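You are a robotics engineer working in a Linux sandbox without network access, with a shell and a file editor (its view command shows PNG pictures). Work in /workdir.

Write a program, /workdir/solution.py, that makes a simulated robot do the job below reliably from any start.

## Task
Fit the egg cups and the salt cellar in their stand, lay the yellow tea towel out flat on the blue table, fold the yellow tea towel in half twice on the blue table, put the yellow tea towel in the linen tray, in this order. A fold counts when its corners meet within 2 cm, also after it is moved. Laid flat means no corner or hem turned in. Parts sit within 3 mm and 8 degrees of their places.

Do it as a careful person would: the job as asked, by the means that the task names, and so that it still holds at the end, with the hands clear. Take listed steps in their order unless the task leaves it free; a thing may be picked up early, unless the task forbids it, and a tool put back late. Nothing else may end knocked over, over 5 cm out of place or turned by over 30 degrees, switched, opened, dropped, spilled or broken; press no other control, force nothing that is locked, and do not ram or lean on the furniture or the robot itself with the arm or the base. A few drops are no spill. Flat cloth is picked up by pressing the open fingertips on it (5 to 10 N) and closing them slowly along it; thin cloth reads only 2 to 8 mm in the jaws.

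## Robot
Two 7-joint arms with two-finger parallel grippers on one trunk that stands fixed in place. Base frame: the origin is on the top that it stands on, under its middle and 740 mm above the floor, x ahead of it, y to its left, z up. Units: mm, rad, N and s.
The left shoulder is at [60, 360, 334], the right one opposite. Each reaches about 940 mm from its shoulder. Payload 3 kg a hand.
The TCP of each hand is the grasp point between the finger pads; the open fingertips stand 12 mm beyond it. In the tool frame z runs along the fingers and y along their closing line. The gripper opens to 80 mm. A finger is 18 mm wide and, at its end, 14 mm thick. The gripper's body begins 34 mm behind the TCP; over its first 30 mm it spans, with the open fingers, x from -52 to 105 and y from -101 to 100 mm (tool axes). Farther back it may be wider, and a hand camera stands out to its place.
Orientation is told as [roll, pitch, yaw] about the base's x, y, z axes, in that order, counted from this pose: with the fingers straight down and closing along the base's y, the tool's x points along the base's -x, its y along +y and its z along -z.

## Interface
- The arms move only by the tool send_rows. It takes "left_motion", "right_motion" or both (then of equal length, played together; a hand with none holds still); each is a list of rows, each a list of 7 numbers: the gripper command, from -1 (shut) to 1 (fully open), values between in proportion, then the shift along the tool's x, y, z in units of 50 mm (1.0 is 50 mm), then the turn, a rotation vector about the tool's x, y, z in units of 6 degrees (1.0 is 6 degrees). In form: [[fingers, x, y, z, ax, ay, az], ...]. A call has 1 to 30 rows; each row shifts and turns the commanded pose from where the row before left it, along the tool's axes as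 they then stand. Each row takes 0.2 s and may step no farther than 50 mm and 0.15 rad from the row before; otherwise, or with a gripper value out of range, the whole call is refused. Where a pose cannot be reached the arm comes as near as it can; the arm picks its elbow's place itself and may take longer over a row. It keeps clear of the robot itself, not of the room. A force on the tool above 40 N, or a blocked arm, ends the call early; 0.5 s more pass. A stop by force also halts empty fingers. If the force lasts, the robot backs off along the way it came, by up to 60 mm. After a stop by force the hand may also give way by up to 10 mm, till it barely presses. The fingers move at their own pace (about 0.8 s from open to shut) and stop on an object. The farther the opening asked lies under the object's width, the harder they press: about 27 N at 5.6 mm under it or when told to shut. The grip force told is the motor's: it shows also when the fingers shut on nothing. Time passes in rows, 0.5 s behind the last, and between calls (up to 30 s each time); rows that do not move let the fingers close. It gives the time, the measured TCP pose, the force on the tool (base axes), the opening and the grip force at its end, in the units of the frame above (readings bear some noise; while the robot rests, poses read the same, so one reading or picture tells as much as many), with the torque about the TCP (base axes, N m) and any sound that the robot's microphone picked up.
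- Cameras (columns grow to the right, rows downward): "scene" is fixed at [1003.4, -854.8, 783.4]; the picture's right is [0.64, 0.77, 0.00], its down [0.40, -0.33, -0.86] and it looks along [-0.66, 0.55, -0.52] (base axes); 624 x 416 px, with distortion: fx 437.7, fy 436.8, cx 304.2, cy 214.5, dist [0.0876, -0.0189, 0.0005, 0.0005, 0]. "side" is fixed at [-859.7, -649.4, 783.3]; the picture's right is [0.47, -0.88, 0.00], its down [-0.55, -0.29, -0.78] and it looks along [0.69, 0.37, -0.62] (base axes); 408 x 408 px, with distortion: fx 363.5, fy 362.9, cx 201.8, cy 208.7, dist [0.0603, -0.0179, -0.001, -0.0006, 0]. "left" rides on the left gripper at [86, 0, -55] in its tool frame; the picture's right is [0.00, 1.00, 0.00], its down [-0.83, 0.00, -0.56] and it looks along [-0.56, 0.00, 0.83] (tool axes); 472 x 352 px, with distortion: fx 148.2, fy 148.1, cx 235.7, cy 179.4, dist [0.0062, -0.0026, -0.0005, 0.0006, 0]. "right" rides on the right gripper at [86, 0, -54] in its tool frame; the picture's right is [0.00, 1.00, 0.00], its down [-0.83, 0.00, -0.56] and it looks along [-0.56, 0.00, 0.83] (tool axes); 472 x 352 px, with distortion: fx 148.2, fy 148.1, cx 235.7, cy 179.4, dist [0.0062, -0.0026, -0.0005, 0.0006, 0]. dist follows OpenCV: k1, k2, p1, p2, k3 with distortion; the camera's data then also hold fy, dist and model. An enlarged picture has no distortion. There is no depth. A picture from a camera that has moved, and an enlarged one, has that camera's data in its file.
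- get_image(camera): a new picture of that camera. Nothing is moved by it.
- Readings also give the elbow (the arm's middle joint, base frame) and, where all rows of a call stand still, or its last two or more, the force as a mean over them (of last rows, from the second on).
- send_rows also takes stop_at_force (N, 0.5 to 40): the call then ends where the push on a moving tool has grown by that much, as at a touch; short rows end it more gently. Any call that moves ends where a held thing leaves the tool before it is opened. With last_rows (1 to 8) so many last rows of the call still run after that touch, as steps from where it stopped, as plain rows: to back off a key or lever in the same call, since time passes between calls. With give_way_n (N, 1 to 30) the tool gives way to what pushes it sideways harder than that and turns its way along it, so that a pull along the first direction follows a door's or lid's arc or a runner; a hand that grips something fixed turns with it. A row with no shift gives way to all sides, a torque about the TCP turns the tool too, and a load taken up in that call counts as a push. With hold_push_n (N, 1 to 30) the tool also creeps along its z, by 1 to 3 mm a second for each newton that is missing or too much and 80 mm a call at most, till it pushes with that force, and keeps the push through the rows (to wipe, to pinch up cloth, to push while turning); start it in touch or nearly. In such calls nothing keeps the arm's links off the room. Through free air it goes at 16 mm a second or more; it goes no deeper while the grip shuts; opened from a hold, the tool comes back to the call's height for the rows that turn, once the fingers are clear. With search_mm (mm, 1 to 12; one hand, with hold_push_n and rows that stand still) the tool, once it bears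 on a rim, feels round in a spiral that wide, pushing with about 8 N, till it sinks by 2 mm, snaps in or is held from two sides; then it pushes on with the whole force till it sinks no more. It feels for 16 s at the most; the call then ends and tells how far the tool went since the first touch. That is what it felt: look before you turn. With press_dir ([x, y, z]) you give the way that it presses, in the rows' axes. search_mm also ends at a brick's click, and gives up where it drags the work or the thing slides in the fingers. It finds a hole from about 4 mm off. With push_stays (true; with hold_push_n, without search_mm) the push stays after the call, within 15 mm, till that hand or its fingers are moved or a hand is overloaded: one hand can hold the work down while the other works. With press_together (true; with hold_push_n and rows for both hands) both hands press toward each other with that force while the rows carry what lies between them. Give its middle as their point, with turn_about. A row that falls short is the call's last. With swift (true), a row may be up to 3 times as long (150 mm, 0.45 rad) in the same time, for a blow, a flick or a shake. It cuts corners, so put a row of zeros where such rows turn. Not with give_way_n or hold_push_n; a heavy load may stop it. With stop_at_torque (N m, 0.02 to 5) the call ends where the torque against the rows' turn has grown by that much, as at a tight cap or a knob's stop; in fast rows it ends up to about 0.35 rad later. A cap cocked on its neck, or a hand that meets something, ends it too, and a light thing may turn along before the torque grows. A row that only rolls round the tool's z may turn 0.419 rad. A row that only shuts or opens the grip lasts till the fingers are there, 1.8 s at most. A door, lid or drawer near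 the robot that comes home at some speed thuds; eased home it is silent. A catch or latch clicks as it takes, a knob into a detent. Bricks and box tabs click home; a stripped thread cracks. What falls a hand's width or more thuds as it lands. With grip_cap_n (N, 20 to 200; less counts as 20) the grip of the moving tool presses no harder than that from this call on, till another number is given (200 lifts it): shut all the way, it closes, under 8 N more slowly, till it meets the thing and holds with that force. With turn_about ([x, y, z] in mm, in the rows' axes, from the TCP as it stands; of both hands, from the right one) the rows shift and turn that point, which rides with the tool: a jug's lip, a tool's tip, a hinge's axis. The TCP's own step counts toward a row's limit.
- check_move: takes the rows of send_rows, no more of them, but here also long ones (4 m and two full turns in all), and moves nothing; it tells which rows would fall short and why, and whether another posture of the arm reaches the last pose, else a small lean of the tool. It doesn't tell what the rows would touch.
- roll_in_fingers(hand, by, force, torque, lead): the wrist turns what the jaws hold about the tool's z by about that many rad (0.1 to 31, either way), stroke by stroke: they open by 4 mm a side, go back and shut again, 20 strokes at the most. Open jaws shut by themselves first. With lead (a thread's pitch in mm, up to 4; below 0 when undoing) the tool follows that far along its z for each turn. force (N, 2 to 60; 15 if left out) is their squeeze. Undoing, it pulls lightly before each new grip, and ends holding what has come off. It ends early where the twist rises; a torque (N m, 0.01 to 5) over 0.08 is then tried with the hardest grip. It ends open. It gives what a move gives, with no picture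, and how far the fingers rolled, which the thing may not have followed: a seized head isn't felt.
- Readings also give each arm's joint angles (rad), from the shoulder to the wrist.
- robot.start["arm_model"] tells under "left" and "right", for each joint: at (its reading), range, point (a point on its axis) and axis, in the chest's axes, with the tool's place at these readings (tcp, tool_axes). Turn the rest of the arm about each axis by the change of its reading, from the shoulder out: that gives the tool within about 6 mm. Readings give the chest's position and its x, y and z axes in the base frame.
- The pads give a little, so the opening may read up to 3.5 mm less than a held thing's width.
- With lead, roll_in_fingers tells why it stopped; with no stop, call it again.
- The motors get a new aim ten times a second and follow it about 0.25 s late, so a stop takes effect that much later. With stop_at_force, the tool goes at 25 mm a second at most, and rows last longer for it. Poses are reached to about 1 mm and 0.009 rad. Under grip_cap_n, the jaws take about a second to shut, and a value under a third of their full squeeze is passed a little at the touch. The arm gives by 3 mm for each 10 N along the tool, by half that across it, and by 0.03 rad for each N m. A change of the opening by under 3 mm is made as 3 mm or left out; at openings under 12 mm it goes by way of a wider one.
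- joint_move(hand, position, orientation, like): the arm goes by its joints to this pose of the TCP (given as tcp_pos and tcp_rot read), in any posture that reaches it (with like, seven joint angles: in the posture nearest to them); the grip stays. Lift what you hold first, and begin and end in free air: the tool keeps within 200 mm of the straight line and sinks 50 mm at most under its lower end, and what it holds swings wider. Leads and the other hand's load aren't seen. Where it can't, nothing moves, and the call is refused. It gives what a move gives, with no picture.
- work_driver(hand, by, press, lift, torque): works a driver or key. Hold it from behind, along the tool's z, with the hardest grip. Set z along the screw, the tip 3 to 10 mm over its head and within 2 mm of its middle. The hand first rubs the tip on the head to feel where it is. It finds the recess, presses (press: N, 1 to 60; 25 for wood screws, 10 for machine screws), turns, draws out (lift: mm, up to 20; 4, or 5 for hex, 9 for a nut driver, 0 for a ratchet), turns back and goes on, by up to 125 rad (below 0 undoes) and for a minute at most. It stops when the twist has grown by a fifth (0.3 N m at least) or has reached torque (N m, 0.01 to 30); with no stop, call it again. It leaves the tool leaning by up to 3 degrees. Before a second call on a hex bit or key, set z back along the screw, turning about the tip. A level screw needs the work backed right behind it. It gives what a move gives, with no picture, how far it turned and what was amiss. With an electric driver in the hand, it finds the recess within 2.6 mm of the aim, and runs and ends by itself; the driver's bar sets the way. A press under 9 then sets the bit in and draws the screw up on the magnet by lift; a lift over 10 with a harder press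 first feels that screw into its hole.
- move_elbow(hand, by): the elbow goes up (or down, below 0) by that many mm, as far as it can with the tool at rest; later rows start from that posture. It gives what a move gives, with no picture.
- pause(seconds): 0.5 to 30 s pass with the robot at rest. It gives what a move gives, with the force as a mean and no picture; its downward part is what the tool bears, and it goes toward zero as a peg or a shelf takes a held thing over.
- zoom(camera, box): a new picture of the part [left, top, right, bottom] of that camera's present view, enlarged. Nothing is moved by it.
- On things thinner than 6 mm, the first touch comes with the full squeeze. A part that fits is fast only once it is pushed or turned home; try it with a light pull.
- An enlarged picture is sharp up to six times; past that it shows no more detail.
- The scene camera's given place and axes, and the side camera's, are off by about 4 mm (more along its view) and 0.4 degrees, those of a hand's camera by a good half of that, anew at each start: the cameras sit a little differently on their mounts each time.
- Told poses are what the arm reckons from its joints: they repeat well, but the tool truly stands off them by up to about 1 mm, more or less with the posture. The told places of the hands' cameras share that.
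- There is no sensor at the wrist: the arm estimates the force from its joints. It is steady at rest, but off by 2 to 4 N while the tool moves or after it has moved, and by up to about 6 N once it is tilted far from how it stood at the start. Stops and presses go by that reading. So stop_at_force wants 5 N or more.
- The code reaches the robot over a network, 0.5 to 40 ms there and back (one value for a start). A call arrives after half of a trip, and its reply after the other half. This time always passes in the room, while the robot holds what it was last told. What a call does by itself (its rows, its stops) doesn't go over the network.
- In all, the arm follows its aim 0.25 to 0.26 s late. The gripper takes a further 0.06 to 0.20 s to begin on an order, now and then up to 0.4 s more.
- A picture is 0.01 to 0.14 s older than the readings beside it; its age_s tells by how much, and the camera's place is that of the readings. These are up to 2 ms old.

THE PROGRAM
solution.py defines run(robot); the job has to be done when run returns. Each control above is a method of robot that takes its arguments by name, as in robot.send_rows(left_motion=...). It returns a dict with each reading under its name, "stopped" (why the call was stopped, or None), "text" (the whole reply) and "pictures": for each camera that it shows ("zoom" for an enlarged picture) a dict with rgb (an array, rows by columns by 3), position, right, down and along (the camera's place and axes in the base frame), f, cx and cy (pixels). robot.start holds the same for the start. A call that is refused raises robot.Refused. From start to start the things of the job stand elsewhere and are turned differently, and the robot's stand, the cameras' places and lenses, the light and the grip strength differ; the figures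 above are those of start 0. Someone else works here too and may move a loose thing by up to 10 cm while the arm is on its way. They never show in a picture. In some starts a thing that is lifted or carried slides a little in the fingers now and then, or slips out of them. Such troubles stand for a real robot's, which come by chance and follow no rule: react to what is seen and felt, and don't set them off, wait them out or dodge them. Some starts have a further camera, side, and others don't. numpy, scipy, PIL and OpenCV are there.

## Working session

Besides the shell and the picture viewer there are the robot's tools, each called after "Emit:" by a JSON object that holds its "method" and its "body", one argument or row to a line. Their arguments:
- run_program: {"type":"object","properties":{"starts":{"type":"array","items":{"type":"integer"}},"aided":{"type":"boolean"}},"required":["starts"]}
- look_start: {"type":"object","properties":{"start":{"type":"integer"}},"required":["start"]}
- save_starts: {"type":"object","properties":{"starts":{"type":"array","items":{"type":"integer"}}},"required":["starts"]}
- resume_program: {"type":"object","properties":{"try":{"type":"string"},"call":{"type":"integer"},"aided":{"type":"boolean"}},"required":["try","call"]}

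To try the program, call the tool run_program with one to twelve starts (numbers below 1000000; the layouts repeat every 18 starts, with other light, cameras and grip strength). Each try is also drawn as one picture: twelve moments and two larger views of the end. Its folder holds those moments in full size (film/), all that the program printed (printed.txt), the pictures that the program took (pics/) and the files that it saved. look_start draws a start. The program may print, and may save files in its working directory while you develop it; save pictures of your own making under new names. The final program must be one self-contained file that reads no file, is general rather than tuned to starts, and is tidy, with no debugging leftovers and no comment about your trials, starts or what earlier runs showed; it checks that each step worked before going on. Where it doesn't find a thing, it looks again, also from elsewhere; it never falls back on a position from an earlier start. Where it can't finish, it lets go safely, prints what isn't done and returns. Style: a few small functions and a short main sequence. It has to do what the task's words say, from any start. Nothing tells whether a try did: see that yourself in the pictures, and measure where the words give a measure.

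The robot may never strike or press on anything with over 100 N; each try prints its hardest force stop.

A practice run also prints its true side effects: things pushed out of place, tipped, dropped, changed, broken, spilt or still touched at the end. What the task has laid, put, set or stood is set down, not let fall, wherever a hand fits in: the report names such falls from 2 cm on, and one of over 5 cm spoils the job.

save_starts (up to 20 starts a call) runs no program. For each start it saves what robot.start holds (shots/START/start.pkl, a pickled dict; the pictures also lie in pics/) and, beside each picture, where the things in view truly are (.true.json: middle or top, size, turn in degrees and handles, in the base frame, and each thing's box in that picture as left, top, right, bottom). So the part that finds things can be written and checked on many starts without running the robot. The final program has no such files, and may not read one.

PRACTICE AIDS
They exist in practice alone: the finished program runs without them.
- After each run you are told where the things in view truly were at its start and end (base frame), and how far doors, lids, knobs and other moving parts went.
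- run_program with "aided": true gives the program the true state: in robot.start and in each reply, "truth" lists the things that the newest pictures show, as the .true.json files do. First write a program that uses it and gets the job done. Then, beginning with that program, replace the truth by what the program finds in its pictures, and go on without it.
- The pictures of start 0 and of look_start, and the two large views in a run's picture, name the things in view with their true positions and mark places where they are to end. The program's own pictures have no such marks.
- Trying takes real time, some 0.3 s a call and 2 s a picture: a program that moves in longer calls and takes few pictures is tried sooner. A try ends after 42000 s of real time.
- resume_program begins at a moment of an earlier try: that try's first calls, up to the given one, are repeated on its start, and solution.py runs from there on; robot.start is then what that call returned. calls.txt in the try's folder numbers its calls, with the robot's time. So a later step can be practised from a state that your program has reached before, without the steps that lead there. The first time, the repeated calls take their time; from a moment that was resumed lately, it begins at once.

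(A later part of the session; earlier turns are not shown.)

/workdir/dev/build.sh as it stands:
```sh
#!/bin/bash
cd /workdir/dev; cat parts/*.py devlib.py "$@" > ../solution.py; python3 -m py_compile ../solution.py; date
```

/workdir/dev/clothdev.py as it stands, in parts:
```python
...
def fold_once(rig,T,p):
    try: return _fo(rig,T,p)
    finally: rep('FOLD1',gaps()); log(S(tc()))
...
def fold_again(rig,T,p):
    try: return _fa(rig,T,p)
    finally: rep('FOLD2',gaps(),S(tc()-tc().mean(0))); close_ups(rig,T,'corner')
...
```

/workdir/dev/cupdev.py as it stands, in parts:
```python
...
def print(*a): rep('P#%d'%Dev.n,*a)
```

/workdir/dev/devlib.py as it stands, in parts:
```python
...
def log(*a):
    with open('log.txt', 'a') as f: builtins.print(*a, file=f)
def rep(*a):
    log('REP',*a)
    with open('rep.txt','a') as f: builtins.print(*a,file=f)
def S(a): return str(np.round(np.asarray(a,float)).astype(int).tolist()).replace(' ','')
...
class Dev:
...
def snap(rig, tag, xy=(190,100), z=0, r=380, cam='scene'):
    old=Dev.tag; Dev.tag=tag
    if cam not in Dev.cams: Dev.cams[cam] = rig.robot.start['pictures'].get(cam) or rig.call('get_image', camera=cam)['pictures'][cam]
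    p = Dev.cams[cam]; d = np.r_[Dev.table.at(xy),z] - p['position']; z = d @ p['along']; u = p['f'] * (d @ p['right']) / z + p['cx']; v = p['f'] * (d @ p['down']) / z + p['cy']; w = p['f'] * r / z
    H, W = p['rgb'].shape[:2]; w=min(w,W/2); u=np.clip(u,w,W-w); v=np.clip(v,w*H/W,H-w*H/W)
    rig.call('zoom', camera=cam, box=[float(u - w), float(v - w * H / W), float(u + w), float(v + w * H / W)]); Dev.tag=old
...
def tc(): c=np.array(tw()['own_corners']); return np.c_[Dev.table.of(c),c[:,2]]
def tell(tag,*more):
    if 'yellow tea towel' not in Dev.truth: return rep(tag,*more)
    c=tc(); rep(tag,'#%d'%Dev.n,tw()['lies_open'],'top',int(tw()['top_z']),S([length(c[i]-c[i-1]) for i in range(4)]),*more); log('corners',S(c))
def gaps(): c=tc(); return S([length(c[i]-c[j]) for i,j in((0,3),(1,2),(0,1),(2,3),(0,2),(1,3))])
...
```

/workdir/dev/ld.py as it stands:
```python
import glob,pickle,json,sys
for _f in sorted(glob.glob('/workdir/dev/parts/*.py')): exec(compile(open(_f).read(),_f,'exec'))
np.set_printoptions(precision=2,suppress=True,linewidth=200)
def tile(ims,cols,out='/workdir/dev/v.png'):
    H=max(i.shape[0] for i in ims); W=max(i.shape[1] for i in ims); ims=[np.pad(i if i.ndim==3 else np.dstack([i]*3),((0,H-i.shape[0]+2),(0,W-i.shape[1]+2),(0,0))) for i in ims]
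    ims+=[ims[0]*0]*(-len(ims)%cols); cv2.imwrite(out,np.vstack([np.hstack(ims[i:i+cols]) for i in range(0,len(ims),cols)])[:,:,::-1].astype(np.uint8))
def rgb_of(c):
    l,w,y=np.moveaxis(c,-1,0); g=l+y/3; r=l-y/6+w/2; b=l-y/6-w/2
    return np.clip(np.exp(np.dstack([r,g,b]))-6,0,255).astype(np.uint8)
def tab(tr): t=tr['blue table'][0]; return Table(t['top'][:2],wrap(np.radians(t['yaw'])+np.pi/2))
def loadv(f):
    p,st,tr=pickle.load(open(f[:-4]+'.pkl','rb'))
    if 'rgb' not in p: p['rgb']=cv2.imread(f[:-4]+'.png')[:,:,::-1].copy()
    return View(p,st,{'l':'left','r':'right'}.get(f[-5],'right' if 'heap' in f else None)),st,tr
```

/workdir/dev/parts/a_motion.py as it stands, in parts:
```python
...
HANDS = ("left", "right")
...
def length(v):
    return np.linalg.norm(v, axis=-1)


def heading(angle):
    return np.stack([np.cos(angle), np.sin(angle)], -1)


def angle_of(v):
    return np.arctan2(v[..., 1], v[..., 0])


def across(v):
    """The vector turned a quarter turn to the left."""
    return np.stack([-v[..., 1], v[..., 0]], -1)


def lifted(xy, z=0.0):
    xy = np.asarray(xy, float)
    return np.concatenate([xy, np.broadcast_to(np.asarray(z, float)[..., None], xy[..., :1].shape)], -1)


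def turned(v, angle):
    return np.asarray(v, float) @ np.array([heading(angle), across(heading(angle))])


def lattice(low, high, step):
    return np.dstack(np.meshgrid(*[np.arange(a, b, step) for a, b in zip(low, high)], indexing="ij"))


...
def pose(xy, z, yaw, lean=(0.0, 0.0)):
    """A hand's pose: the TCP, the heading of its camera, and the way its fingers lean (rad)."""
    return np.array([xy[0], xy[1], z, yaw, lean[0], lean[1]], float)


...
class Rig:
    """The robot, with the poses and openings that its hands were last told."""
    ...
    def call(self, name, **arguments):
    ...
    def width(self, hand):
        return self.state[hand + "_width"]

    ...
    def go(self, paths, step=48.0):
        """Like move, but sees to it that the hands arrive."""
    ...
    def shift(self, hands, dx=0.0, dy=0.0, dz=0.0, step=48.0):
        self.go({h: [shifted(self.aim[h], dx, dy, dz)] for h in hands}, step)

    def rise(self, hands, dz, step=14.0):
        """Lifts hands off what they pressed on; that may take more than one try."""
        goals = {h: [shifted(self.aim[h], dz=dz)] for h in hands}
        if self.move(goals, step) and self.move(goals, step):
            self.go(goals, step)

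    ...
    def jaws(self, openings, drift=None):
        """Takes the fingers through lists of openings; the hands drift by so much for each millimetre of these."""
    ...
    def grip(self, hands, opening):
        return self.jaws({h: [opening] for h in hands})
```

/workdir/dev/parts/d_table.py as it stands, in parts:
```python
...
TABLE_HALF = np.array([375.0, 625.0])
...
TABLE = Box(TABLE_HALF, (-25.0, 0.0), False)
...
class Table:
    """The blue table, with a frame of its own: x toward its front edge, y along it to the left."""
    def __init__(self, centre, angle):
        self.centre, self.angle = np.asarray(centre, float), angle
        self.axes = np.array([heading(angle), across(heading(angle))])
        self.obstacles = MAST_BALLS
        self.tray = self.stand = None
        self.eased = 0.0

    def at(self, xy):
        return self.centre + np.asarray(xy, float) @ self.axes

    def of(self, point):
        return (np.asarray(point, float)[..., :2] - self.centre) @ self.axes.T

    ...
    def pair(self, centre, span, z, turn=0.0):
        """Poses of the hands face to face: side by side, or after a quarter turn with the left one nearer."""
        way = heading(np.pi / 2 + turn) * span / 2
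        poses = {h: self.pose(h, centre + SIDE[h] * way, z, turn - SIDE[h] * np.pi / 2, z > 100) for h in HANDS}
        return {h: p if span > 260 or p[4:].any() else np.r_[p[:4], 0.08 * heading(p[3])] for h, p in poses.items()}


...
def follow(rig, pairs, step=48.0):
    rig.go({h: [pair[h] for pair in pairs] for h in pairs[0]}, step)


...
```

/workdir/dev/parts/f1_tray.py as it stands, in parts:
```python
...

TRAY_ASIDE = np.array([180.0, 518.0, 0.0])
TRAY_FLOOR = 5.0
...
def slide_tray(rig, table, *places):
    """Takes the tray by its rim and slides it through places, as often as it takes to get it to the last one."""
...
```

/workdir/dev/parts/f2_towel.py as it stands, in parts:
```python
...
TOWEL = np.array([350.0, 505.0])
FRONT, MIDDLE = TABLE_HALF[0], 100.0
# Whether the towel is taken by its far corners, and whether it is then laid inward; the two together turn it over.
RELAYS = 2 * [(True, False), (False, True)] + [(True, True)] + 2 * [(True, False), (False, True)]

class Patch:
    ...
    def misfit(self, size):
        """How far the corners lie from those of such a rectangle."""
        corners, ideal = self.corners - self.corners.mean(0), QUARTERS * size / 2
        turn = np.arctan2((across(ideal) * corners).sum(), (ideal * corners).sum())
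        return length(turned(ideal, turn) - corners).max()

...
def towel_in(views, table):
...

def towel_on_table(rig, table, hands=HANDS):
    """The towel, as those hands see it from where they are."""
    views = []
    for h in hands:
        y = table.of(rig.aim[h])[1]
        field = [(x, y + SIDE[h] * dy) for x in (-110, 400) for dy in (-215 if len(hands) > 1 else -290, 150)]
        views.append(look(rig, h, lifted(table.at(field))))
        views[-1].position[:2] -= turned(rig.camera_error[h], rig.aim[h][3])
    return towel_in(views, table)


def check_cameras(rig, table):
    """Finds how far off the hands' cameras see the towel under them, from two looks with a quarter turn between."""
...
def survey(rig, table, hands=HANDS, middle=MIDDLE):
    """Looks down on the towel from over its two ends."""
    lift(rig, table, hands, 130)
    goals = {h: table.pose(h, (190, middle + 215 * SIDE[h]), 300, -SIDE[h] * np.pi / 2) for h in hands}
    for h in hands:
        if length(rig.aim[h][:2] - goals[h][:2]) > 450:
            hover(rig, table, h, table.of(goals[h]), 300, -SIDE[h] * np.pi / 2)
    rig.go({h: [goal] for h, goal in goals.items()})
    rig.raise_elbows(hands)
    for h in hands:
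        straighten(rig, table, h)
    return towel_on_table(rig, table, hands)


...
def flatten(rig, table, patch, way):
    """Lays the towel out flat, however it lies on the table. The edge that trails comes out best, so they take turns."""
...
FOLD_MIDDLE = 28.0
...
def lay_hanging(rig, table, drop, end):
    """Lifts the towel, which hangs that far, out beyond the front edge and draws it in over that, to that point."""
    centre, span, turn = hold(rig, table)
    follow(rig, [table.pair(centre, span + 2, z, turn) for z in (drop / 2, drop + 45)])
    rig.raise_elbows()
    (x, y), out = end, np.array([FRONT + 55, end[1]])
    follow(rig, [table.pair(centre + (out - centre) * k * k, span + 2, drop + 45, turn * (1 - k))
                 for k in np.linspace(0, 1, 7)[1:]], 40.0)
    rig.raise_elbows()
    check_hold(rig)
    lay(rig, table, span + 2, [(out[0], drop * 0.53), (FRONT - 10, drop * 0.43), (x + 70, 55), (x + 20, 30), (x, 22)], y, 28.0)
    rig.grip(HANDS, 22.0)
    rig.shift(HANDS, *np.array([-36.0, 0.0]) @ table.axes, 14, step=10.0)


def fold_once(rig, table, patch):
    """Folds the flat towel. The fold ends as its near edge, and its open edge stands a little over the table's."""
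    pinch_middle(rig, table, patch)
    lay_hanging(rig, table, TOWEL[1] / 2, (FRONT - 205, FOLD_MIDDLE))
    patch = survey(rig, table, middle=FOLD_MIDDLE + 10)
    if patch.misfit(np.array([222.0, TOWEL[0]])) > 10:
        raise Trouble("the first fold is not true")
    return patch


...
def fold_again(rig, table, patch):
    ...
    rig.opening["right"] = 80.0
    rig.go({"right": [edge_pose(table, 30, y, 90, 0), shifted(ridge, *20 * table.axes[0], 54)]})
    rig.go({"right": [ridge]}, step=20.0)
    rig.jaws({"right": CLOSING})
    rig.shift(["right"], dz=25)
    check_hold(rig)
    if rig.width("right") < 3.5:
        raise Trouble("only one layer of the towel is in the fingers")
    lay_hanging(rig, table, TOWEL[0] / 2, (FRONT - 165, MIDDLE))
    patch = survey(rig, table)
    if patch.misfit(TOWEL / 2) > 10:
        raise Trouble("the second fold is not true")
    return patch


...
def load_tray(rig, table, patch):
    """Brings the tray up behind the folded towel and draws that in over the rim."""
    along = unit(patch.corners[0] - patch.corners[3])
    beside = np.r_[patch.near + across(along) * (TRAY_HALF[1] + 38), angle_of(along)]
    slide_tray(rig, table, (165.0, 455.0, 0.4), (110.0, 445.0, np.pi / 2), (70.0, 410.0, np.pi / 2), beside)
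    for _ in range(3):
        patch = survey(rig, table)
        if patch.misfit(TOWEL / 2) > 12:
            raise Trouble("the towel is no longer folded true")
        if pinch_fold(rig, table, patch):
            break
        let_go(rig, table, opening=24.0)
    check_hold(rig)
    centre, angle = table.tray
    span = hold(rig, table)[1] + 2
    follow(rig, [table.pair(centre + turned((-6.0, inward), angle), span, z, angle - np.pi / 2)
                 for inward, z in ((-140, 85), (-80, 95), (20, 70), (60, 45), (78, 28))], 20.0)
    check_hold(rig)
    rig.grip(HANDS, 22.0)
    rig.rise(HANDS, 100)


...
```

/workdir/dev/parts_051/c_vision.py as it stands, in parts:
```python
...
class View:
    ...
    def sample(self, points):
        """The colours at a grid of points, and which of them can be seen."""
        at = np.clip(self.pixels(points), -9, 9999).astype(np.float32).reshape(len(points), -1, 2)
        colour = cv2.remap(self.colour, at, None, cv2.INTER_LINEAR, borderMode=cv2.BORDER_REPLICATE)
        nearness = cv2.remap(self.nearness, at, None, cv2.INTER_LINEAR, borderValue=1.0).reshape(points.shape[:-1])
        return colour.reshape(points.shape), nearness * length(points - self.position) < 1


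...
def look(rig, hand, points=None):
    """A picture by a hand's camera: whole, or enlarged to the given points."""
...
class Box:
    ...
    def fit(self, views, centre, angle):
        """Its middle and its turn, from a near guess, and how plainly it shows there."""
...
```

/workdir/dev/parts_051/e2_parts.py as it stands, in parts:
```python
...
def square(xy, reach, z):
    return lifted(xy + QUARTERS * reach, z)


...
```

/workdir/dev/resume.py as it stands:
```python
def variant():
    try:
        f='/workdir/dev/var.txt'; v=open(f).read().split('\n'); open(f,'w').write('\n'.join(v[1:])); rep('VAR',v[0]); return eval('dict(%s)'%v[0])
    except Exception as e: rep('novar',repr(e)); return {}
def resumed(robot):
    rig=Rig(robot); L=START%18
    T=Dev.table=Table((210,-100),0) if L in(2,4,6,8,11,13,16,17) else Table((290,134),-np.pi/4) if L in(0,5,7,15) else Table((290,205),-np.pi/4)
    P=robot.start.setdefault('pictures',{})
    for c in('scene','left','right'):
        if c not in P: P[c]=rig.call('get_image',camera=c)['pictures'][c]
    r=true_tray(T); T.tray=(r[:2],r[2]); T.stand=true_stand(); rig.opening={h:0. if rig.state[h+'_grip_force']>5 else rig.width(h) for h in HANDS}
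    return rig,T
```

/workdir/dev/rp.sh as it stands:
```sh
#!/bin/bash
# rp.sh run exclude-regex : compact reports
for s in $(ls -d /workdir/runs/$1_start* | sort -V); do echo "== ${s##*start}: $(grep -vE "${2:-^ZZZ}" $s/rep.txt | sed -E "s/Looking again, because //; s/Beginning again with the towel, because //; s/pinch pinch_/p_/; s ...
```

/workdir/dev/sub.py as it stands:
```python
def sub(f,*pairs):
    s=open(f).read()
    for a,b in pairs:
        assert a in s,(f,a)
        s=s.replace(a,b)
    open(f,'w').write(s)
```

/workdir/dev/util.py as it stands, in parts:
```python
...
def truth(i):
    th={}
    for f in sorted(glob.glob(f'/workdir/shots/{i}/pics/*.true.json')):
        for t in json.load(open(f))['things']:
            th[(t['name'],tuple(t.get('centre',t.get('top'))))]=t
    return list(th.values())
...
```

View /workdir/dev/v.png

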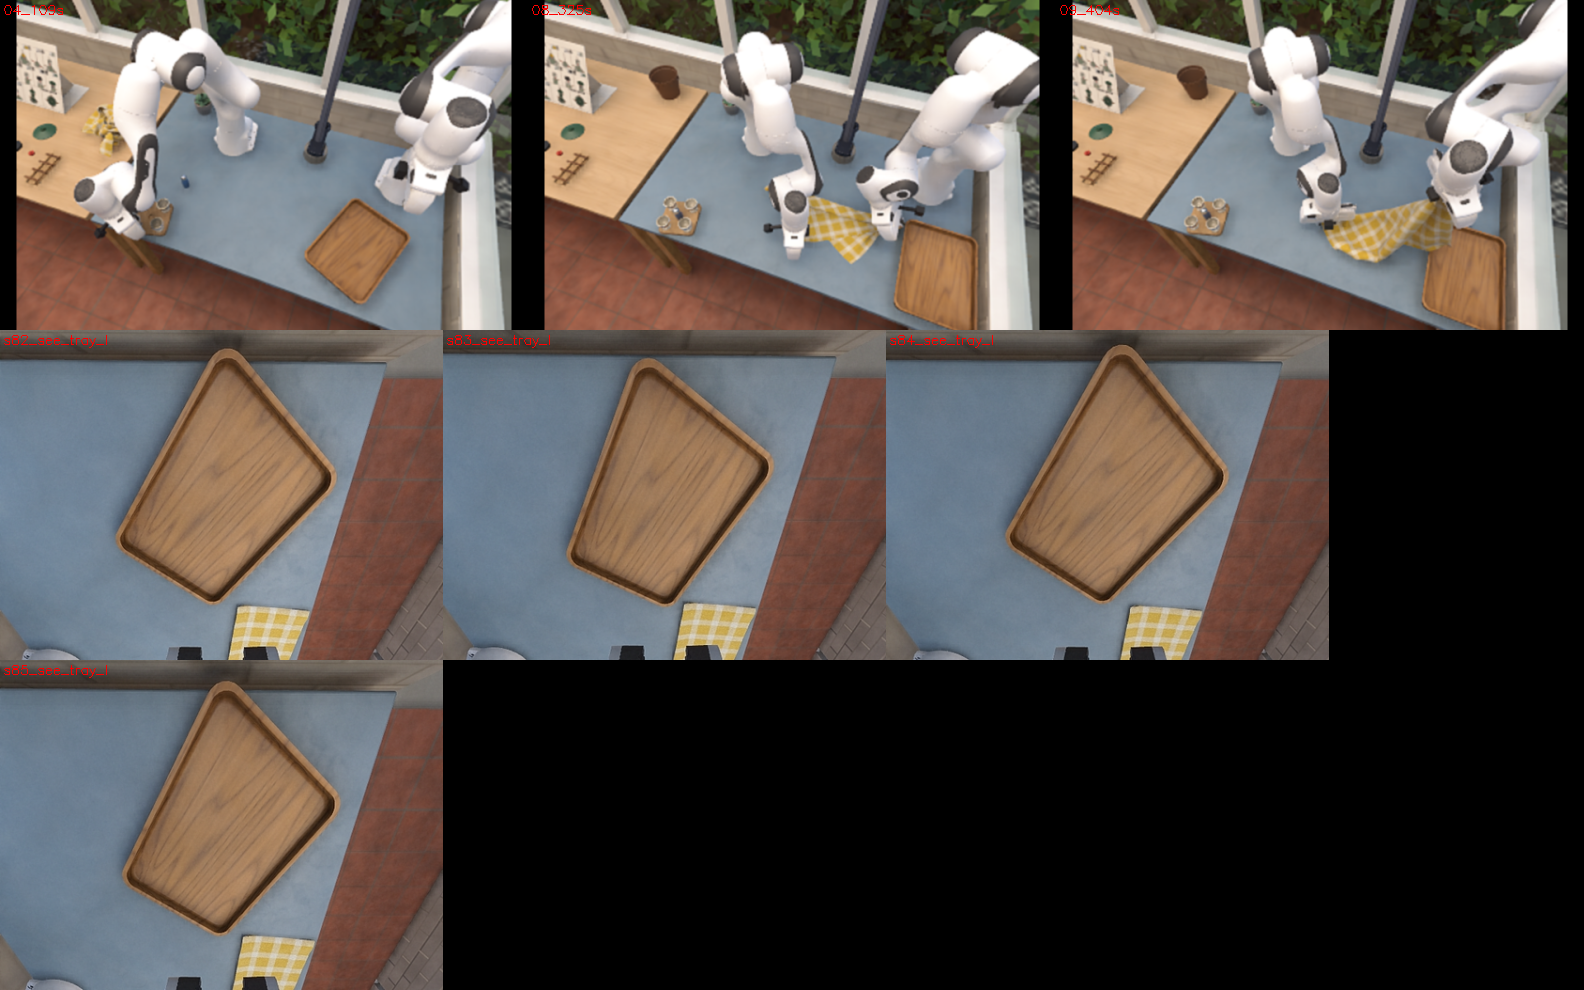

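```bash
cd /workdir/dev; cat > t22.py <<'E'
from ld import *
import util,re
for s in range(156,168):
    R=f'/workdir/runs/057_start{s}/'; T=tab({t['name']:[t] for t in util.truth(s%18)})
    t=open(R+'log.txt').read()
    fs=sorted(glob.glob(R+'s*_flatten_[lr].png'),key=lambda f:int(re.search(r'/s(\d+)_',f)[1]))[:2]
    m=re.search(r'^#(\d+) (s\d+_\S*_[lr])\n(?:.*\n)?corners (\S+)',t,re.M); v,st,tr=loadv(R+m[2]+'.png')
    e=(np.array(eval(m[3]))[:,:2]-T.of(np.array(tr['yellow tea towel'][0]['own_corners']))).mean(0)
    V=[loadv(f)[0] for f in sorted(glob.glob(R+'s*see_tray_l.png'))[:1]+fs]
    o=[]
    for vs in (V[:1],V[1:]):
        c,a,p=TABLE.fit(vs,T.at(-e),T.angle); T2=Table(c,a); o.append((T.of(T2.at([(375,-150),(375,350)]))[:,0].round()-375,(T.of(T2.at((180,625)))[1]-625).round(),round(p,2)))
    print(s,'front/left est - true',-e.round(),*o)
E
python3 t22.py
```

```text
156 front/left est - true [ 9. -9.] (array([-10.,   4.]), np.float64(-7.0), np.float64(0.09)) (array([2., 6.]), np.float64(-10.0), np.float64(0.16))
157 front/left est - true [ 0. -3.] (array([-1., -3.]), np.float64(6.0), np.float64(0.13)) (array([5., 0.]), np.float64(9.0), np.float64(0.14))
158 front/left est - true [ 3. -3.] (array([-4.,  1.]), np.float64(3.0), np.float64(0.12)) (array([0., 2.]), np.float64(11.0), np.float64(0.22))
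159 front/left est - true [-0. -5.] (array([-3.,  2.]), np.float64(2.0), np.float64(0.1)) (array([4., 2.]), np.float64(0.0), np.float64(0.16))Traceback (most recent call last):
  File "/workdir/dev/t22.py", line 7, in <module>
    m=re.search(r'^#(\d+) (s\d+_\S*_[lr])\n(?:.*\n)?corners (\S+)',t,re.M); v,st,tr=loadv(R+m[2]+'.png')
                                                                                            ~^^^
TypeError: 'NoneType' object is not subscriptable
```

```bash
cd /workdir/dev; cp -r parts parts_057; python3 - <<'E'
from sub import sub
sub('parts/f2_towel.py',
('''def towel_on_table(rig, table, hands=HANDS):''','''def front_edge(view, table):
    """A point of the table's front edge, from where a view shows it bare; or None."""
    grid = lattice((FRONT - 26, -260), (FRONT + 26, 460), 1.0)[:, ::6]
    colour, seen = view.sample(lifted(table.at(grid)))
    grid, warmth = grid[:, seen.all(0)], colour[:, seen.all(0), 1]
    inner, outer = warmth[:6].mean(0), warmth[-6:].mean(0)
    bare = (inner < inner.min(initial=0.1) + 0.15) & (outer > inner + 0.35)
    if bare.sum() > 6:
        widths = np.clip((outer - warmth)[:, bare] / (outer - inner)[bare], 0, 1).sum(0)
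        return np.median(grid[0, bare] + np.outer(widths - 0.5, (1, 0)), axis=0)
    return None


def towel_on_table(rig, table, hands=HANDS):'''),
('''rig.aim[h][3])
    return towel_in(views, table)''','''rig.aim[h][3])
    points = [point for point in (front_edge(view, table) for view in views) if point is not None]
    if len(points) == 2 and points[0][1] - points[1][1] > 300:
        table.set_front(*points)
    return towel_in(views, table)'''))
sub('parts/d_table.py',
('''        self.centre, self.angle = np.asarray(centre, float), angle
        self.axes = np.array([heading(angle), across(heading(angle))])
''','''        self.centre, self.angle = np.asarray(centre, float), angle
'''),
('''    def at(self, xy):''','''    @property
    def axes(self):
        return np.array([heading(self.angle), across(heading(self.angle))])

    def set_front(self, left, right):
        """Moves the frame a little, so that the front edge goes through two of its points."""
        middle, way = self.at((left + right) / 2), (left - right) @ self.axes
        self.angle = angle_of(-across(way))
        self.centre = middle - np.array([TABLE_HALF[0], (left[1] + right[1]) / 2]) @ self.axes

    def at(self, xy):'''))
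E
cat > t22.py <<'E'
from ld import *
import util,re
for s in range(156,168):
    R=f'/workdir/runs/057_start{s}/'; T=tab({t['name']:[t] for t in util.truth(s%18)}); t=open(R+'log.txt').read()
    fs=sorted(glob.glob(R+'s*_flatten_[lr].png')+glob.glob(R+'s*_fold_once_[lr].png'),key=lambda f:int(re.search(r'/s(\d+)_',f)[1]))
    cam=re.search(r'REP cam (\S+) (\S+)',t); cam=dict(l=eval(cam[1]),r=eval(cam[2])) if cam else dict(l=(0,0),r=(0,0)); o=[]
    for f in fs[:2]+fs[-4:]:
        v,st,_=loadv(f); v.position[:2]-=turned(cam[f[-5]],T.angle+(-1 if f[-5]=='l' else 1)*np.pi/2); p=front_edge(v,T); o.append(None if p is None else '%.1f@%d'%(p[0]-375,p[1]))
    print(s,*o)
E
python3 t22.py
```

```text
156 6.2@217 5.0@-80 5.9@214 4.8@-77 6.2@298 4.0@-212
157 0.8@220 6.5@-77 1.2@373 6.4@-197 1.4@361 6.4@-197
158 2.3@223 2.3@-80 2.6@226 2.5@-80 1.8@310 2.5@-209
159 3.3@223 3.9@-77 3.9@364 3.8@-104 4.2@307 4.3@-209
160 5.6@229 3.6@-77 5.6@229 3.6@-77
161 1.0@217 4.2@-56 0.0@217 3.3@-80 1.0@298 3.5@-215
162 0.6@229 4.2@-77 0.1@229 4.3@-122 1.0@316 4.5@-209
163 3.2@220 5.0@-80 3.3@187 4.7@-80 2.8@307 4.9@-209
164 5.1@223 5.9@-80 5.0@376 4.5@-212 4.9@307 5.1@-212
165 7.0@325 4.1@-74 7.0@391 4.8@-179 7.0@319 4.7@-203
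166 3.6@214 5.9@-77 4.6@370 6.3@-209 4.1@301 6.2@-209
167 3.0@376 3.6@-188 3.2@373 3.7@-188 2.8@307 4.6@-185
```

```bash
cd /workdir/dev; python3 - <<'E'
from sub import sub
sub('parts/f2_towel.py',
('np.outer(widths - 0.5, (1, 0))','np.outer(widths - EDGE_BLUR, (1, 0))'),
('FRONT, MIDDLE = TABLE_HALF[0], 100.0\n','FRONT, MIDDLE = TABLE_HALF[0], 100.0\nEDGE_BLUR = 4.5\n'),
('''        if length(rig.aim[h][:2] - goals[h][:2]) > 450:''','''        if length(rig.aim[h][:2] - goals[h][:2]) > 450 or length(rig.aim[h][4:]) > 0.3:'''),
('(FRONT - 165, MIDDLE))','(FRONT - 165, MIDDLE - 30))'),
('(165.0, 455.0, 0.4), (110.0, 445.0, np.pi / 2), (70.0, 410.0, np.pi / 2), beside','(145.0, 420.0, 0.1), (135.0, 415.0, np.pi / 2), (65.0, 380.0, np.pi / 2), beside'))
sub('parts/f1_tray.py',('[180.0, 518.0, 0.0]','[180.0, 508.0, 0.0]'))
E
cat > e38.py <<'E'
@guarded
def run(robot):
    rig,T=resumed(robot)
    slide_tray(rig,T,TRAY_ASIDE)
    p=flatten(rig,T,survey(rig,T),(1,0)); rep('FLAT AT',Dev.n)
    r=rig.call('pause',seconds=0.5); rep('truth in pause', bool(r.get('truth')))
E
./build.sh cupdev.py clothdev.py resume.py e38.py
```

```text
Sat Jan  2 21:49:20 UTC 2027
```

Emit:
{"method": "resume_program", "body": {
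  "try": "029_start115",
  "call": 309,
  "aided": true
}}

```text
start 115: the program ran to its end; ended at 675 s after 117 calls; force stops 6, the hardest at 53 N; side effects: none; picture: runs/058_start115/film.png
truly, at the start (base frame, mm): egg cup stand middle [238.0, -251.0, 8.0], turned -89.0 degrees; banded egg cup middle [-16.0, -155.0, 26.0], turned 48.0 degrees; banded egg cup middle [132.0, -134.0, 26.0], turned 50.0 degrees; banded egg cup middle [337.0, -92.0, 26.0], turned -60.0 degrees; banded egg cup middle [78.0, -209.0, 26.0], turned -65.0 degrees; blue salt cellar middle [414.0, -118.0, 35.0], turned 86.0 degrees; yellow tea towel middle [-417.0, -422.0, 23.0], its own corners [[-261.0, -449.0, 1.0], [-377.0, -443.0, 1.0], [-454.0, -329.0, 24.0], [-500.0, -543.0, 1.0]], 25% lying open; linen tray inside top [625.0, 361.0, 5.0], turned -117.0 degrees
truly, at the end (base frame, mm): egg cup stand middle [241.0, -248.0, 8.0], turned -89.0 degrees; banded egg cup middle [279.0, -207.0, 34.0], turned 3.0 degrees; banded egg cup middle [202.0, -289.0, 34.0], turned 171.0 degrees; banded egg cup middle [281.0, -288.0, 34.0], turned -150.0 degrees; banded egg cup middle [199.0, -208.0, 34.0], turned -50.0 degrees; blue salt cellar middle [241.0, -248.0, 43.0], turned 116.0 degrees; yellow tea towel middle [482.0, 84.0, 1.0], its own corners [[421.0, -221.0, 1.0], [181.0, 30.0, 1.0], [539.0, 390.0, 6.0], [785.0, 143.0, 3.0]], 99% lying open; blue table top [290.0, 134.0, 0.0], turned -135.0 degrees; linen tray inside top [773.0, 372.0, 5.0], turned -135.0 degrees; linen tray middle [773.0, 372.0, 15.0], turned 45.0 degrees
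```

```bash
cd /workdir/dev; ./rp.sh 058 ZZZ 110; wc -l ../runs/058_start115/calls.txt; sed -n '308,313p' ../runs/058_start115/calls.txt | cut -c1-150
```

```text
== 115: tray #15 [173,510,0];F#19 z[1,2,1,1] off[26,12,5,7] tip[16,12,2,4] m8 ;F#22 z[1,2,1,1] off[26,12,5,8] tip[16,12,1,4] m9 ;cam [-4.2,0.1] [1.7,1.0];pcor l3.0/26 r2.3/23;span 486;out;F#58 z[4,7,1,1] off[2,16,7,5] tip[5,20,6,3] m9 ;ramp;F#78 z[4,1,1,1] off[2,15,14,4] tip[4,18,4,3] m8 ;!50 N  #87 pinch_corners;!53 N  #90 pinch_corners;!52 N  #93 pinch_corners;pcor l2.6/22 r2.6/31;span 496;!53 N  #110 lay_out;in;F#115 z[6,3,1,1] off[4,3,4,2] tip[5,4,6,6] m6 FLAT;FLAT AT 116;truth in pause True;
426 ../runs/058_start115/calls.txt
308 503.8 s zoom
309 503.9 s zoom
310 503.9 s get_image
311 504.0 s get_image
312 504.0 s get_image
313 510.2 s joint_move
```

```bash
cd /workdir/dev; cat > trace.py <<'E'
_c2=Rig.call
def traced(self,name,**k):
    r=_c2(self,name,**k)
    if getattr(Dev,'trace',0) and name=='send_rows': log('   C',S(tc()))
    return r
Rig.call=traced
E
cat > e39.py <<'E'
@guarded
def run(robot):
    rig,T=resumed(robot); rig.camera_error=dict(left=np.array([-4.2,.1]),right=np.array([1.7,1.]))
    p=survey(rig,T)
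    if p.misfit(TOWEL)>10: p=flatten(rig,T,p,(1,0))
    Dev.trace=1
    p=fold_once(rig,T,p); rep('AT',Dev.n)
    p=fold_again(rig,T,p); rep('AT',Dev.n)
E
./build.sh cupdev.py clothdev.py resume.py trace.py e39.py
```

```text
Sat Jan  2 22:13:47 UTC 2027
```

Emit:
{"method": "resume_program", "body": {
  "try": "058_start115",
  "call": 425,
  "aided": true
}}

```text
start 115: the program ran to its end; ended at 850 s after 89 calls; force stops 1, the hardest at 80 N; side effects: drying towel is still touched; picture: runs/059_start115/film.png
truly, at the start (base frame, mm): egg cup stand middle [238.0, -251.0, 8.0], turned -89.0 degrees; banded egg cup middle [-16.0, -155.0, 26.0], turned 48.0 degrees; banded egg cup middle [132.0, -134.0, 26.0], turned 50.0 degrees; banded egg cup middle [337.0, -92.0, 26.0], turned -60.0 degrees; banded egg cup middle [78.0, -209.0, 26.0], turned -65.0 degrees; blue salt cellar middle [414.0, -118.0, 35.0], turned 86.0 degrees; yellow tea towel middle [-417.0, -422.0, 23.0], its own corners [[-261.0, -449.0, 1.0], [-377.0, -443.0, 1.0], [-454.0, -329.0, 24.0], [-500.0, -543.0, 1.0]], 25% lying open; linen tray inside top [625.0, 361.0, 5.0], turned -117.0 degrees
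truly, at the end (base frame, mm): egg cup stand middle [241.0, -248.0, 8.0], turned -89.0 degrees; banded egg cup middle [279.0, -207.0, 34.0], turned 3.0 degrees; banded egg cup middle [202.0, -289.0, 34.0], turned 171.0 degrees; banded egg cup middle [281.0, -288.0, 34.0], turned -150.0 degrees; banded egg cup middle [199.0, -208.0, 34.0], turned -50.0 degrees; blue salt cellar middle [241.0, -248.0, 43.0], turned 116.0 degrees; yellow tea towel middle [424.0, 119.0, 21.0], its own corners [[640.0, 97.0, 17.0], [582.0, 338.0, 46.0], [419.0, -72.0, 3.0], [198.0, -49.0, 46.0]], 45% lying open; blue table top [290.0, 134.0, 0.0], turned -135.0 degrees; linen tray inside top [773.0, 372.0, 5.0], turned -135.0 degrees; linen tray middle [773.0, 372.0, 15.0], turned 45.0 degrees
```

```bash
cd /workdir/dev; ./rp.sh 059 ZZZ 110
```

```text
== 115: sv#7 A0.48;e202 a132;ptip l3.3/24;e83 a100;ptip r2.3/30;span 388;sv#48 A0.45;e0 a99;ptip l2.6/20;e0 a113;ptip r3.3/26;span 550;EXC #88 Trouble('zoom was refused: no such camera') ['flatten', 'hold_long_edge', 'fixed_views', 'zoomed', 'tr;
```

```bash
cd /workdir/dev; cat > e39.py <<'E'
@guarded
def run(robot):
    rig,T=resumed(robot); rig.camera_error=dict(left=np.array([-4.2,.1]),right=np.array([1.7,1.]))
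    p=survey(rig,T)
    Dev.trace=1
    try: p=fold_once(rig,T,p)
    except Trouble as e: rep(e); p=towel_on_table(rig,T)
    p=fold_again(rig,T,p); rep('AT',Dev.n)
E
cat > tr.py <<'E'
import sys,re,numpy as np
L=open('/workdir/runs/%s/log.txt'%sys.argv[1]).read().split('\n'); lo,hi=int(sys.argv[2]),int(sys.argv[3])
for a,b in zip(L,L[1:]+['']):
    m=re.match(r'#(\d+) rows',a)
    if m and lo<=int(m[1])<=hi:
        hs=re.findall(r' ([lr]) \[(\S+) (\S+) (\S+) [^]]*\] F(\S+) w([\d.]+)',a); c=next((x for x in L[L.index(a)+1:L.index(a)+3] if x.startswith('   C')),'')
        print(m[1],*['%s%d,%d,%d w%.1f'%(h,float(x),float(y),float(z),float(w)) for h,x,y,z,F,w in hs],c[5:].replace('],[','|').strip('[]'),'STOP'*('stopped' in a))
E
./build.sh cupdev.py clothdev.py resume.py trace.py e39.py
```

```text
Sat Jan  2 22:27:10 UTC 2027
```

Emit:
{"method": "resume_program", "body": {
  "try": "029_start115",
  "call": 309,
  "aided": true
}}

```text
start 115: the program ran to its end; ended at 594 s after 64 calls; force stops 1, the hardest at 49 N; side effects: none; picture: runs/060_start115/film.png
truly, at the start (base frame, mm): egg cup stand middle [238.0, -251.0, 8.0], turned -89.0 degrees; banded egg cup middle [-16.0, -155.0, 26.0], turned 48.0 degrees; banded egg cup middle [132.0, -134.0, 26.0], turned 50.0 degrees; banded egg cup middle [337.0, -92.0, 26.0], turned -60.0 degrees; banded egg cup middle [78.0, -209.0, 26.0], turned -65.0 degrees; blue salt cellar middle [414.0, -118.0, 35.0], turned 86.0 degrees; yellow tea towel middle [-417.0, -422.0, 23.0], its own corners [[-261.0, -449.0, 1.0], [-377.0, -443.0, 1.0], [-454.0, -329.0, 24.0], [-500.0, -543.0, 1.0]], 25% lying open; linen tray inside top [625.0, 361.0, 5.0], turned -117.0 degrees
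truly, at the end (base frame, mm): egg cup stand middle [241.0, -248.0, 8.0], turned -89.0 degrees; banded egg cup middle [279.0, -207.0, 34.0], turned 3.0 degrees; banded egg cup middle [202.0, -289.0, 34.0], turned 171.0 degrees; banded egg cup middle [281.0, -288.0, 34.0], turned -150.0 degrees; banded egg cup middle [199.0, -208.0, 34.0], turned -50.0 degrees; blue salt cellar middle [241.0, -248.0, 43.0], turned 116.0 degrees; yellow tea towel middle [516.0, -18.0, 4.0], its own corners [[481.0, -162.0, 2.0], [487.0, -163.0, 3.0], [469.0, -156.0, 10.0], [480.0, -159.0, 1.0]], 26% lying open; blue table top [290.0, 134.0, 0.0], turned -135.0 degrees; linen tray inside top [513.0, 547.0, 5.0], turned -138.0 degrees
```

```bash
cd /workdir/dev; ./rp.sh 060 ZZZ 110; python3 tr.py 060_start115 12 80
```

```text
== 115: F#6 z[8,2,1,1] off[2,8,3,4] tip[6,11,0,2] m3 ;mid err [-0.1,-3.0] [-2.1,-2.1];!49 N  #14 pinch_middle;pmid l2.6/30 r2.3/31;sv#29 A0.45 [360,217,359,219] m6;FOLD1 [9,12,352,349,346,355];pfol l2.3/31;sv#63 A0.27 [258,181,262,185] m7;FOLD2 [3,21,6,15,16,8] [[3,0,-2],[8,3,-1],[-10,-4,6],[0,1,-3]];AT 64;
```

```bash
cd /workdir/dev; grep -E '^#(2[0-2]) ' -A1 ../runs/060_start115/log.txt | cut -c1-200; cat tr.py | head -3
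```

```text
#20 send_rows t 529.2 l [38.0 102.0 297.1 0.3 -0.1 -0.2] F[3,-1,-3] w2.6/31.0 q[0.13,-0.53,0.36,2.66,0.22,1.0,-0.45] e[-35,343,646] r [358.6 103.7 296.9 180.3 -0.1 -0.0] F[0,0,-1] w2.3/31.0 q[0.56,0.3
   C [[372,109,41],[24,97,41],[27,112,43],[373,113,47]]
#21 move_elbo t 530.4 l [38.0 102.5 297.3 0.4 0.0 0.0] F[2,-1,-2] w2.6/31.1 q[0.4,-0.5,0.09,2.66,0.06,0.98,-0.33] e[-16,384,651] 
#22 send_rows t 533.7 l [429.6 188.1 297.8 -89.8 8.8 2.2] F[2,-2,-1] w2.3/31.2 q[0.5,0.69,0.06,1.19,-0.04,1.11,-1.8] e[290,229,525] r [429.2 -133.0 296.4 89.8 0.1 -0.1] F[0,2,-1] w2.3/31.2 q[0.38,-0.2
   C [[439,-145,41],[460,203,45],[477,197,50],[443,-148,46]]
import sys,re,numpy as np
L=open('/workdir/runs/%s/log.txt'%sys.argv[1]).read().split('\n'); lo,hi=int(sys.argv[2]),int(sys.argv[3])
for a,b in zip(L,L[1:]+['']):
```

```bash
cd /workdir/dev; sed -i 's/(\\d+) rows/(\\d+) send_rows/' tr.py; python3 tr.py 060_start115 13 80
```

```text
13 l39,102,14 w57.8 r357,104,13 w57.4 375,-148,1|27,-154,1|25,352,8|364,354,2 
14 l39,102,14 w57.8 r357,104,13 w57.4 375,-148,1|27,-154,1|25,352,8|364,354,2 STOP
15 l39,102,14 w3.0 r357,105,13 w2.6 375,-134,1|24,-136,1|24,335,5|373,339,3 
16 l39,102,16 w3.0 r357,105,15 w2.6 375,-134,1|24,-136,1|24,335,5|373,339,3 
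17 l39,102,16 w7.9 r357,105,15 w7.6 375,-134,1|24,-136,1|24,335,5|373,339,3 
18 l39,102,16 w2.6 r357,105,16 w2.3 375,-134,1|24,-136,1|24,335,5|373,339,3 
19 l39,102,56 w2.6 r357,104,55 w2.3 374,-125,1|26,-128,1|24,326,5|373,331,3 
20 l38,102,297 w2.6 r358,103,296 w2.3 372,109,41|24,97,41|27,112,43|373,113,47 
22 l429,188,297 w2.3 r429,-133,296 w2.3 439,-145,41|460,203,45|477,197,50|443,-148,46 
23 l170,188,22 w2.3 r169,-132,20 w2.3 394,-151,-19|394,201,-19|403,195,-11|400,-154,-12 
24 l170,188,22 w22.4 r169,-132,20 w22.4 399,-151,-16|398,201,-16|405,194,-8|403,-154,-8 
25 l134,188,36 w22.4 r133,-133,35 w22.4 399,-151,-16|398,201,-16|405,194,-8|403,-154,-8 
26 l133,188,130 w22.4 r133,-133,128 w22.4 399,-151,-16|398,201,-16|405,194,-8|403,-154,-8 
27 l190,253,300 w22.4 r189,-177,298 w22.4 399,-151,-16|398,201,-16|405,194,-8|403,-154,-8 
30 l166,25,200 w22.4 r260,-238,298 w22.4 398,-151,-16|398,201,-16|404,194,-8|403,-154,-8 
31 l166,26,100 w22.4 398,-151,-16|398,201,-16|404,194,-8|403,-154,-8 
33 r418,22,52 w79.9 398,-151,-16|398,201,-16|404,194,-8|403,-154,-8 
34 r366,21,-1 w79.9 398,-151,-16|398,201,-16|404,194,-8|403,-154,-8 
35 r365,21,42 w79.9 406,-151,-7|404,199,-12|407,194,-4|406,-153,0 
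36 r393,21,12 w2.6 410,-150,-7|407,199,-13|409,194,-3|409,-152,-2 
37 l167,26,100 w58.4 410,-150,-7|407,199,-13|409,194,-3|409,-152,-2 
38 l167,26,42 w58.4 410,-150,-7|407,199,-13|409,194,-4|409,-152,-2 
39 l167,26,17 w58.4 410,-150,-7|407,199,-13|409,194,-3|409,-152,-2 
40 l167,26,16 w58.4 410,-150,-7|407,199,-13|409,194,-3|409,-152,-2 
41 l167,26,15 w58.4 410,-150,-7|407,199,-13|409,194,-3|409,-152,-2 
42 l167,25,14 w58.4 410,-150,-7|407,199,-13|409,194,-3|409,-152,-2 
43 l167,25,14 w58.4 410,-150,-7|407,199,-13|409,194,-3|409,-152,-2 
44 l168,25,14 w2.3 400,-151,-3|400,200,-5|402,194,5|398,-153,3 
45 l167,26,15 w2.3 400,-151,-3|400,200,-5|402,194,5|398,-153,3 
46 l167,26,54 w2.3 396,-151,-2|397,199,-4|397,194,5|395,-152,3 
47 l133,26,51 w2.3 r358,22,45 w2.6 378,-126,5|378,175,1|377,170,6|376,-128,6 
48 r358,22,45 w23.8 376,-125,5|376,175,1|375,168,6|375,-128,6 
49 r408,21,53 w23.8 376,-125,5|375,174,1|375,168,6|374,-127,6 
50 r373,21,79 w79.5 376,-125,5|375,174,1|375,168,6|374,-127,6 
51 r352,21,25 w79.5 376,-125,5|375,174,1|375,168,6|374,-127,6 
52 r353,21,25 w5.6 377,-119,6|379,163,1|378,158,6|376,-118,7 
53 r352,21,49 w5.6 382,-111,5|383,158,1|383,151,6|381,-111,7 
55 l130,25,220 w2.3 r353,21,219 w5.6 383,7,60|380,16,56|380,23,69|378,7,63 
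56 l430,181,220 w2.3 r429,-42,219 w5.0 422,-70,59|431,-67,55|440,-70,69|420,-67,62 
57 l210,182,23 w2.3 r209,-42,22 w5.0 346,-74,2|350,-71,3|345,-74,10|343,-72,1 
58 l210,182,23 w22.1 r209,-42,21 w22.1 345,-74,2|350,-71,3|345,-74,10|342,-73,1 
59 l173,181,36 w22.1 r174,-42,34 w22.1 345,-74,2|350,-71,3|332,-79,10|342,-73,1 
60 l173,181,130 w22.1 r173,-42,128 w22.1 345,-74,2|350,-71,3|332,-79,10|342,-73,1 
61 l189,315,300 w22.1 r189,-115,299 w22.1 345,-74,2|350,-71,3|332,-79,10|342,-73,1 
```

```bash
cd /workdir/dev; python3 - <<'E'
from sub import sub
sub('parts/f2_towel.py',
('''    rig.grip(HANDS, 22.0)
    rig.shift(HANDS, *np.array([-36.0, 0.0]) @ table.axes, 14, step=10.0)
''','''    rig.grip(HANDS, 24.0)
'''),
('''(FRONT - 205, FOLD_MIDDLE))
''','''(FRONT - 205, FOLD_MIDDLE))
    rig.shift(HANDS, *-36 * table.axes[0], 14, step=10.0)
'''),
('''(FRONT - 165, MIDDLE - 30))
''','''(FRONT - 165, MIDDLE - 30))
    rig.rise(HANDS, 30)
'''))
E
cat > e39.py <<'E'
@guarded
def run(robot):
    rig,T=resumed(robot); rig.camera_error=dict(left=np.array([-4.2,.1]),right=np.array([1.7,1.]))
    p=survey(rig,T)
    Dev.trace=1
    try: p=fold_once(rig,T,p)
    except Trouble as e: rep(e); p=towel_on_table(rig,T)
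    try: p=fold_again(rig,T,p)
    except Trouble as e: rep(e); p=towel_on_table(rig,T)
    rep('AT',Dev.n,S(p.corners))
    for y in(-45,185): snap(rig,'ridge',(215,y),10,110)
    rig.go({'right':[T.pose('right',(200,-150),170,np.pi/2)]}); Dev.tag='ridge'; look(rig,'right',square(T.at((215,-55)),50,10))
    slide_tray(rig,T,(135.,415.,np.pi/2),(65.,380.,np.pi/2),np.r_[p.near+[-155,0],np.pi/2]); p=survey(rig,T); rep(S(p.corners))
    P=T.pair(np.array([207.,70.]),224,100)
    rig.opening=dict(left=44.,right=44.); follow(rig,[P]); follow(rig,[T.pair(np.array([207.,70.]),224,22)],14.); snap(rig,'regrip',(215,70),10,180)
    rig.jaws({h:[36,28,20,12,0,0] for h in HANDS}); rep('regrip',*[rig.width(h) for h in HANDS])
    centre,angle=T.tray; span=226
    for inward,z in ((-140,75),(-80,85),(20,70),(60,45),(78,28)): follow(rig,[T.pair(centre+turned((-6.,inward),angle),span,z,angle-np.pi/2)],20.)
    rig.grip(HANDS,24.); rig.rise(HANDS,100); snap(rig,'loaded',T.tray[0],0,220); tell('LOADED',gaps())
E
./build.sh cupdev.py clothdev.py resume.py trace.py e39.py
```

```text
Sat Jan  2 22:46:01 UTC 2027
```

Emit:
{"method": "resume_program", "body": {
  "try": "029_start115",
  "call": 309,
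  "aided": true
}}

```text
start 115: the program ran to its end; ended at 670 s after 97 calls; force stops 1, the hardest at 50 N; side effects: none; picture: runs/061_start115/film.png
truly, at the start (base frame, mm): egg cup stand middle [238.0, -251.0, 8.0], turned -89.0 degrees; banded egg cup middle [-16.0, -155.0, 26.0], turned 48.0 degrees; banded egg cup middle [132.0, -134.0, 26.0], turned 50.0 degrees; banded egg cup middle [337.0, -92.0, 26.0], turned -60.0 degrees; banded egg cup middle [78.0, -209.0, 26.0], turned -65.0 degrees; blue salt cellar middle [414.0, -118.0, 35.0], turned 86.0 degrees; yellow tea towel middle [-417.0, -422.0, 23.0], its own corners [[-261.0, -449.0, 1.0], [-377.0, -443.0, 1.0], [-454.0, -329.0, 24.0], [-500.0, -543.0, 1.0]], 25% lying open; linen tray inside top [625.0, 361.0, 5.0], turned -117.0 degrees
truly, at the end (base frame, mm): egg cup stand middle [241.0, -248.0, 8.0], turned -89.0 degrees; banded egg cup middle [279.0, -207.0, 34.0], turned 3.0 degrees; banded egg cup middle [202.0, -289.0, 34.0], turned 171.0 degrees; banded egg cup middle [281.0, -288.0, 34.0], turned -150.0 degrees; banded egg cup middle [199.0, -208.0, 34.0], turned -50.0 degrees; blue salt cellar middle [241.0, -248.0, 43.0], turned 116.0 degrees; yellow tea towel middle [428.0, 169.0, 17.0], its own corners [[484.0, 47.0, 1.0], [487.0, 51.0, 1.0], [478.0, 51.0, 8.0], [481.0, 48.0, 1.0]], 24% lying open; blue table top [290.0, 134.0, 0.0], turned -135.0 degrees; linen tray inside top [354.0, 166.0, 5.0], turned -45.0 degrees; linen tray middle [354.0, 166.0, 15.0], turned 135.0 degrees
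```

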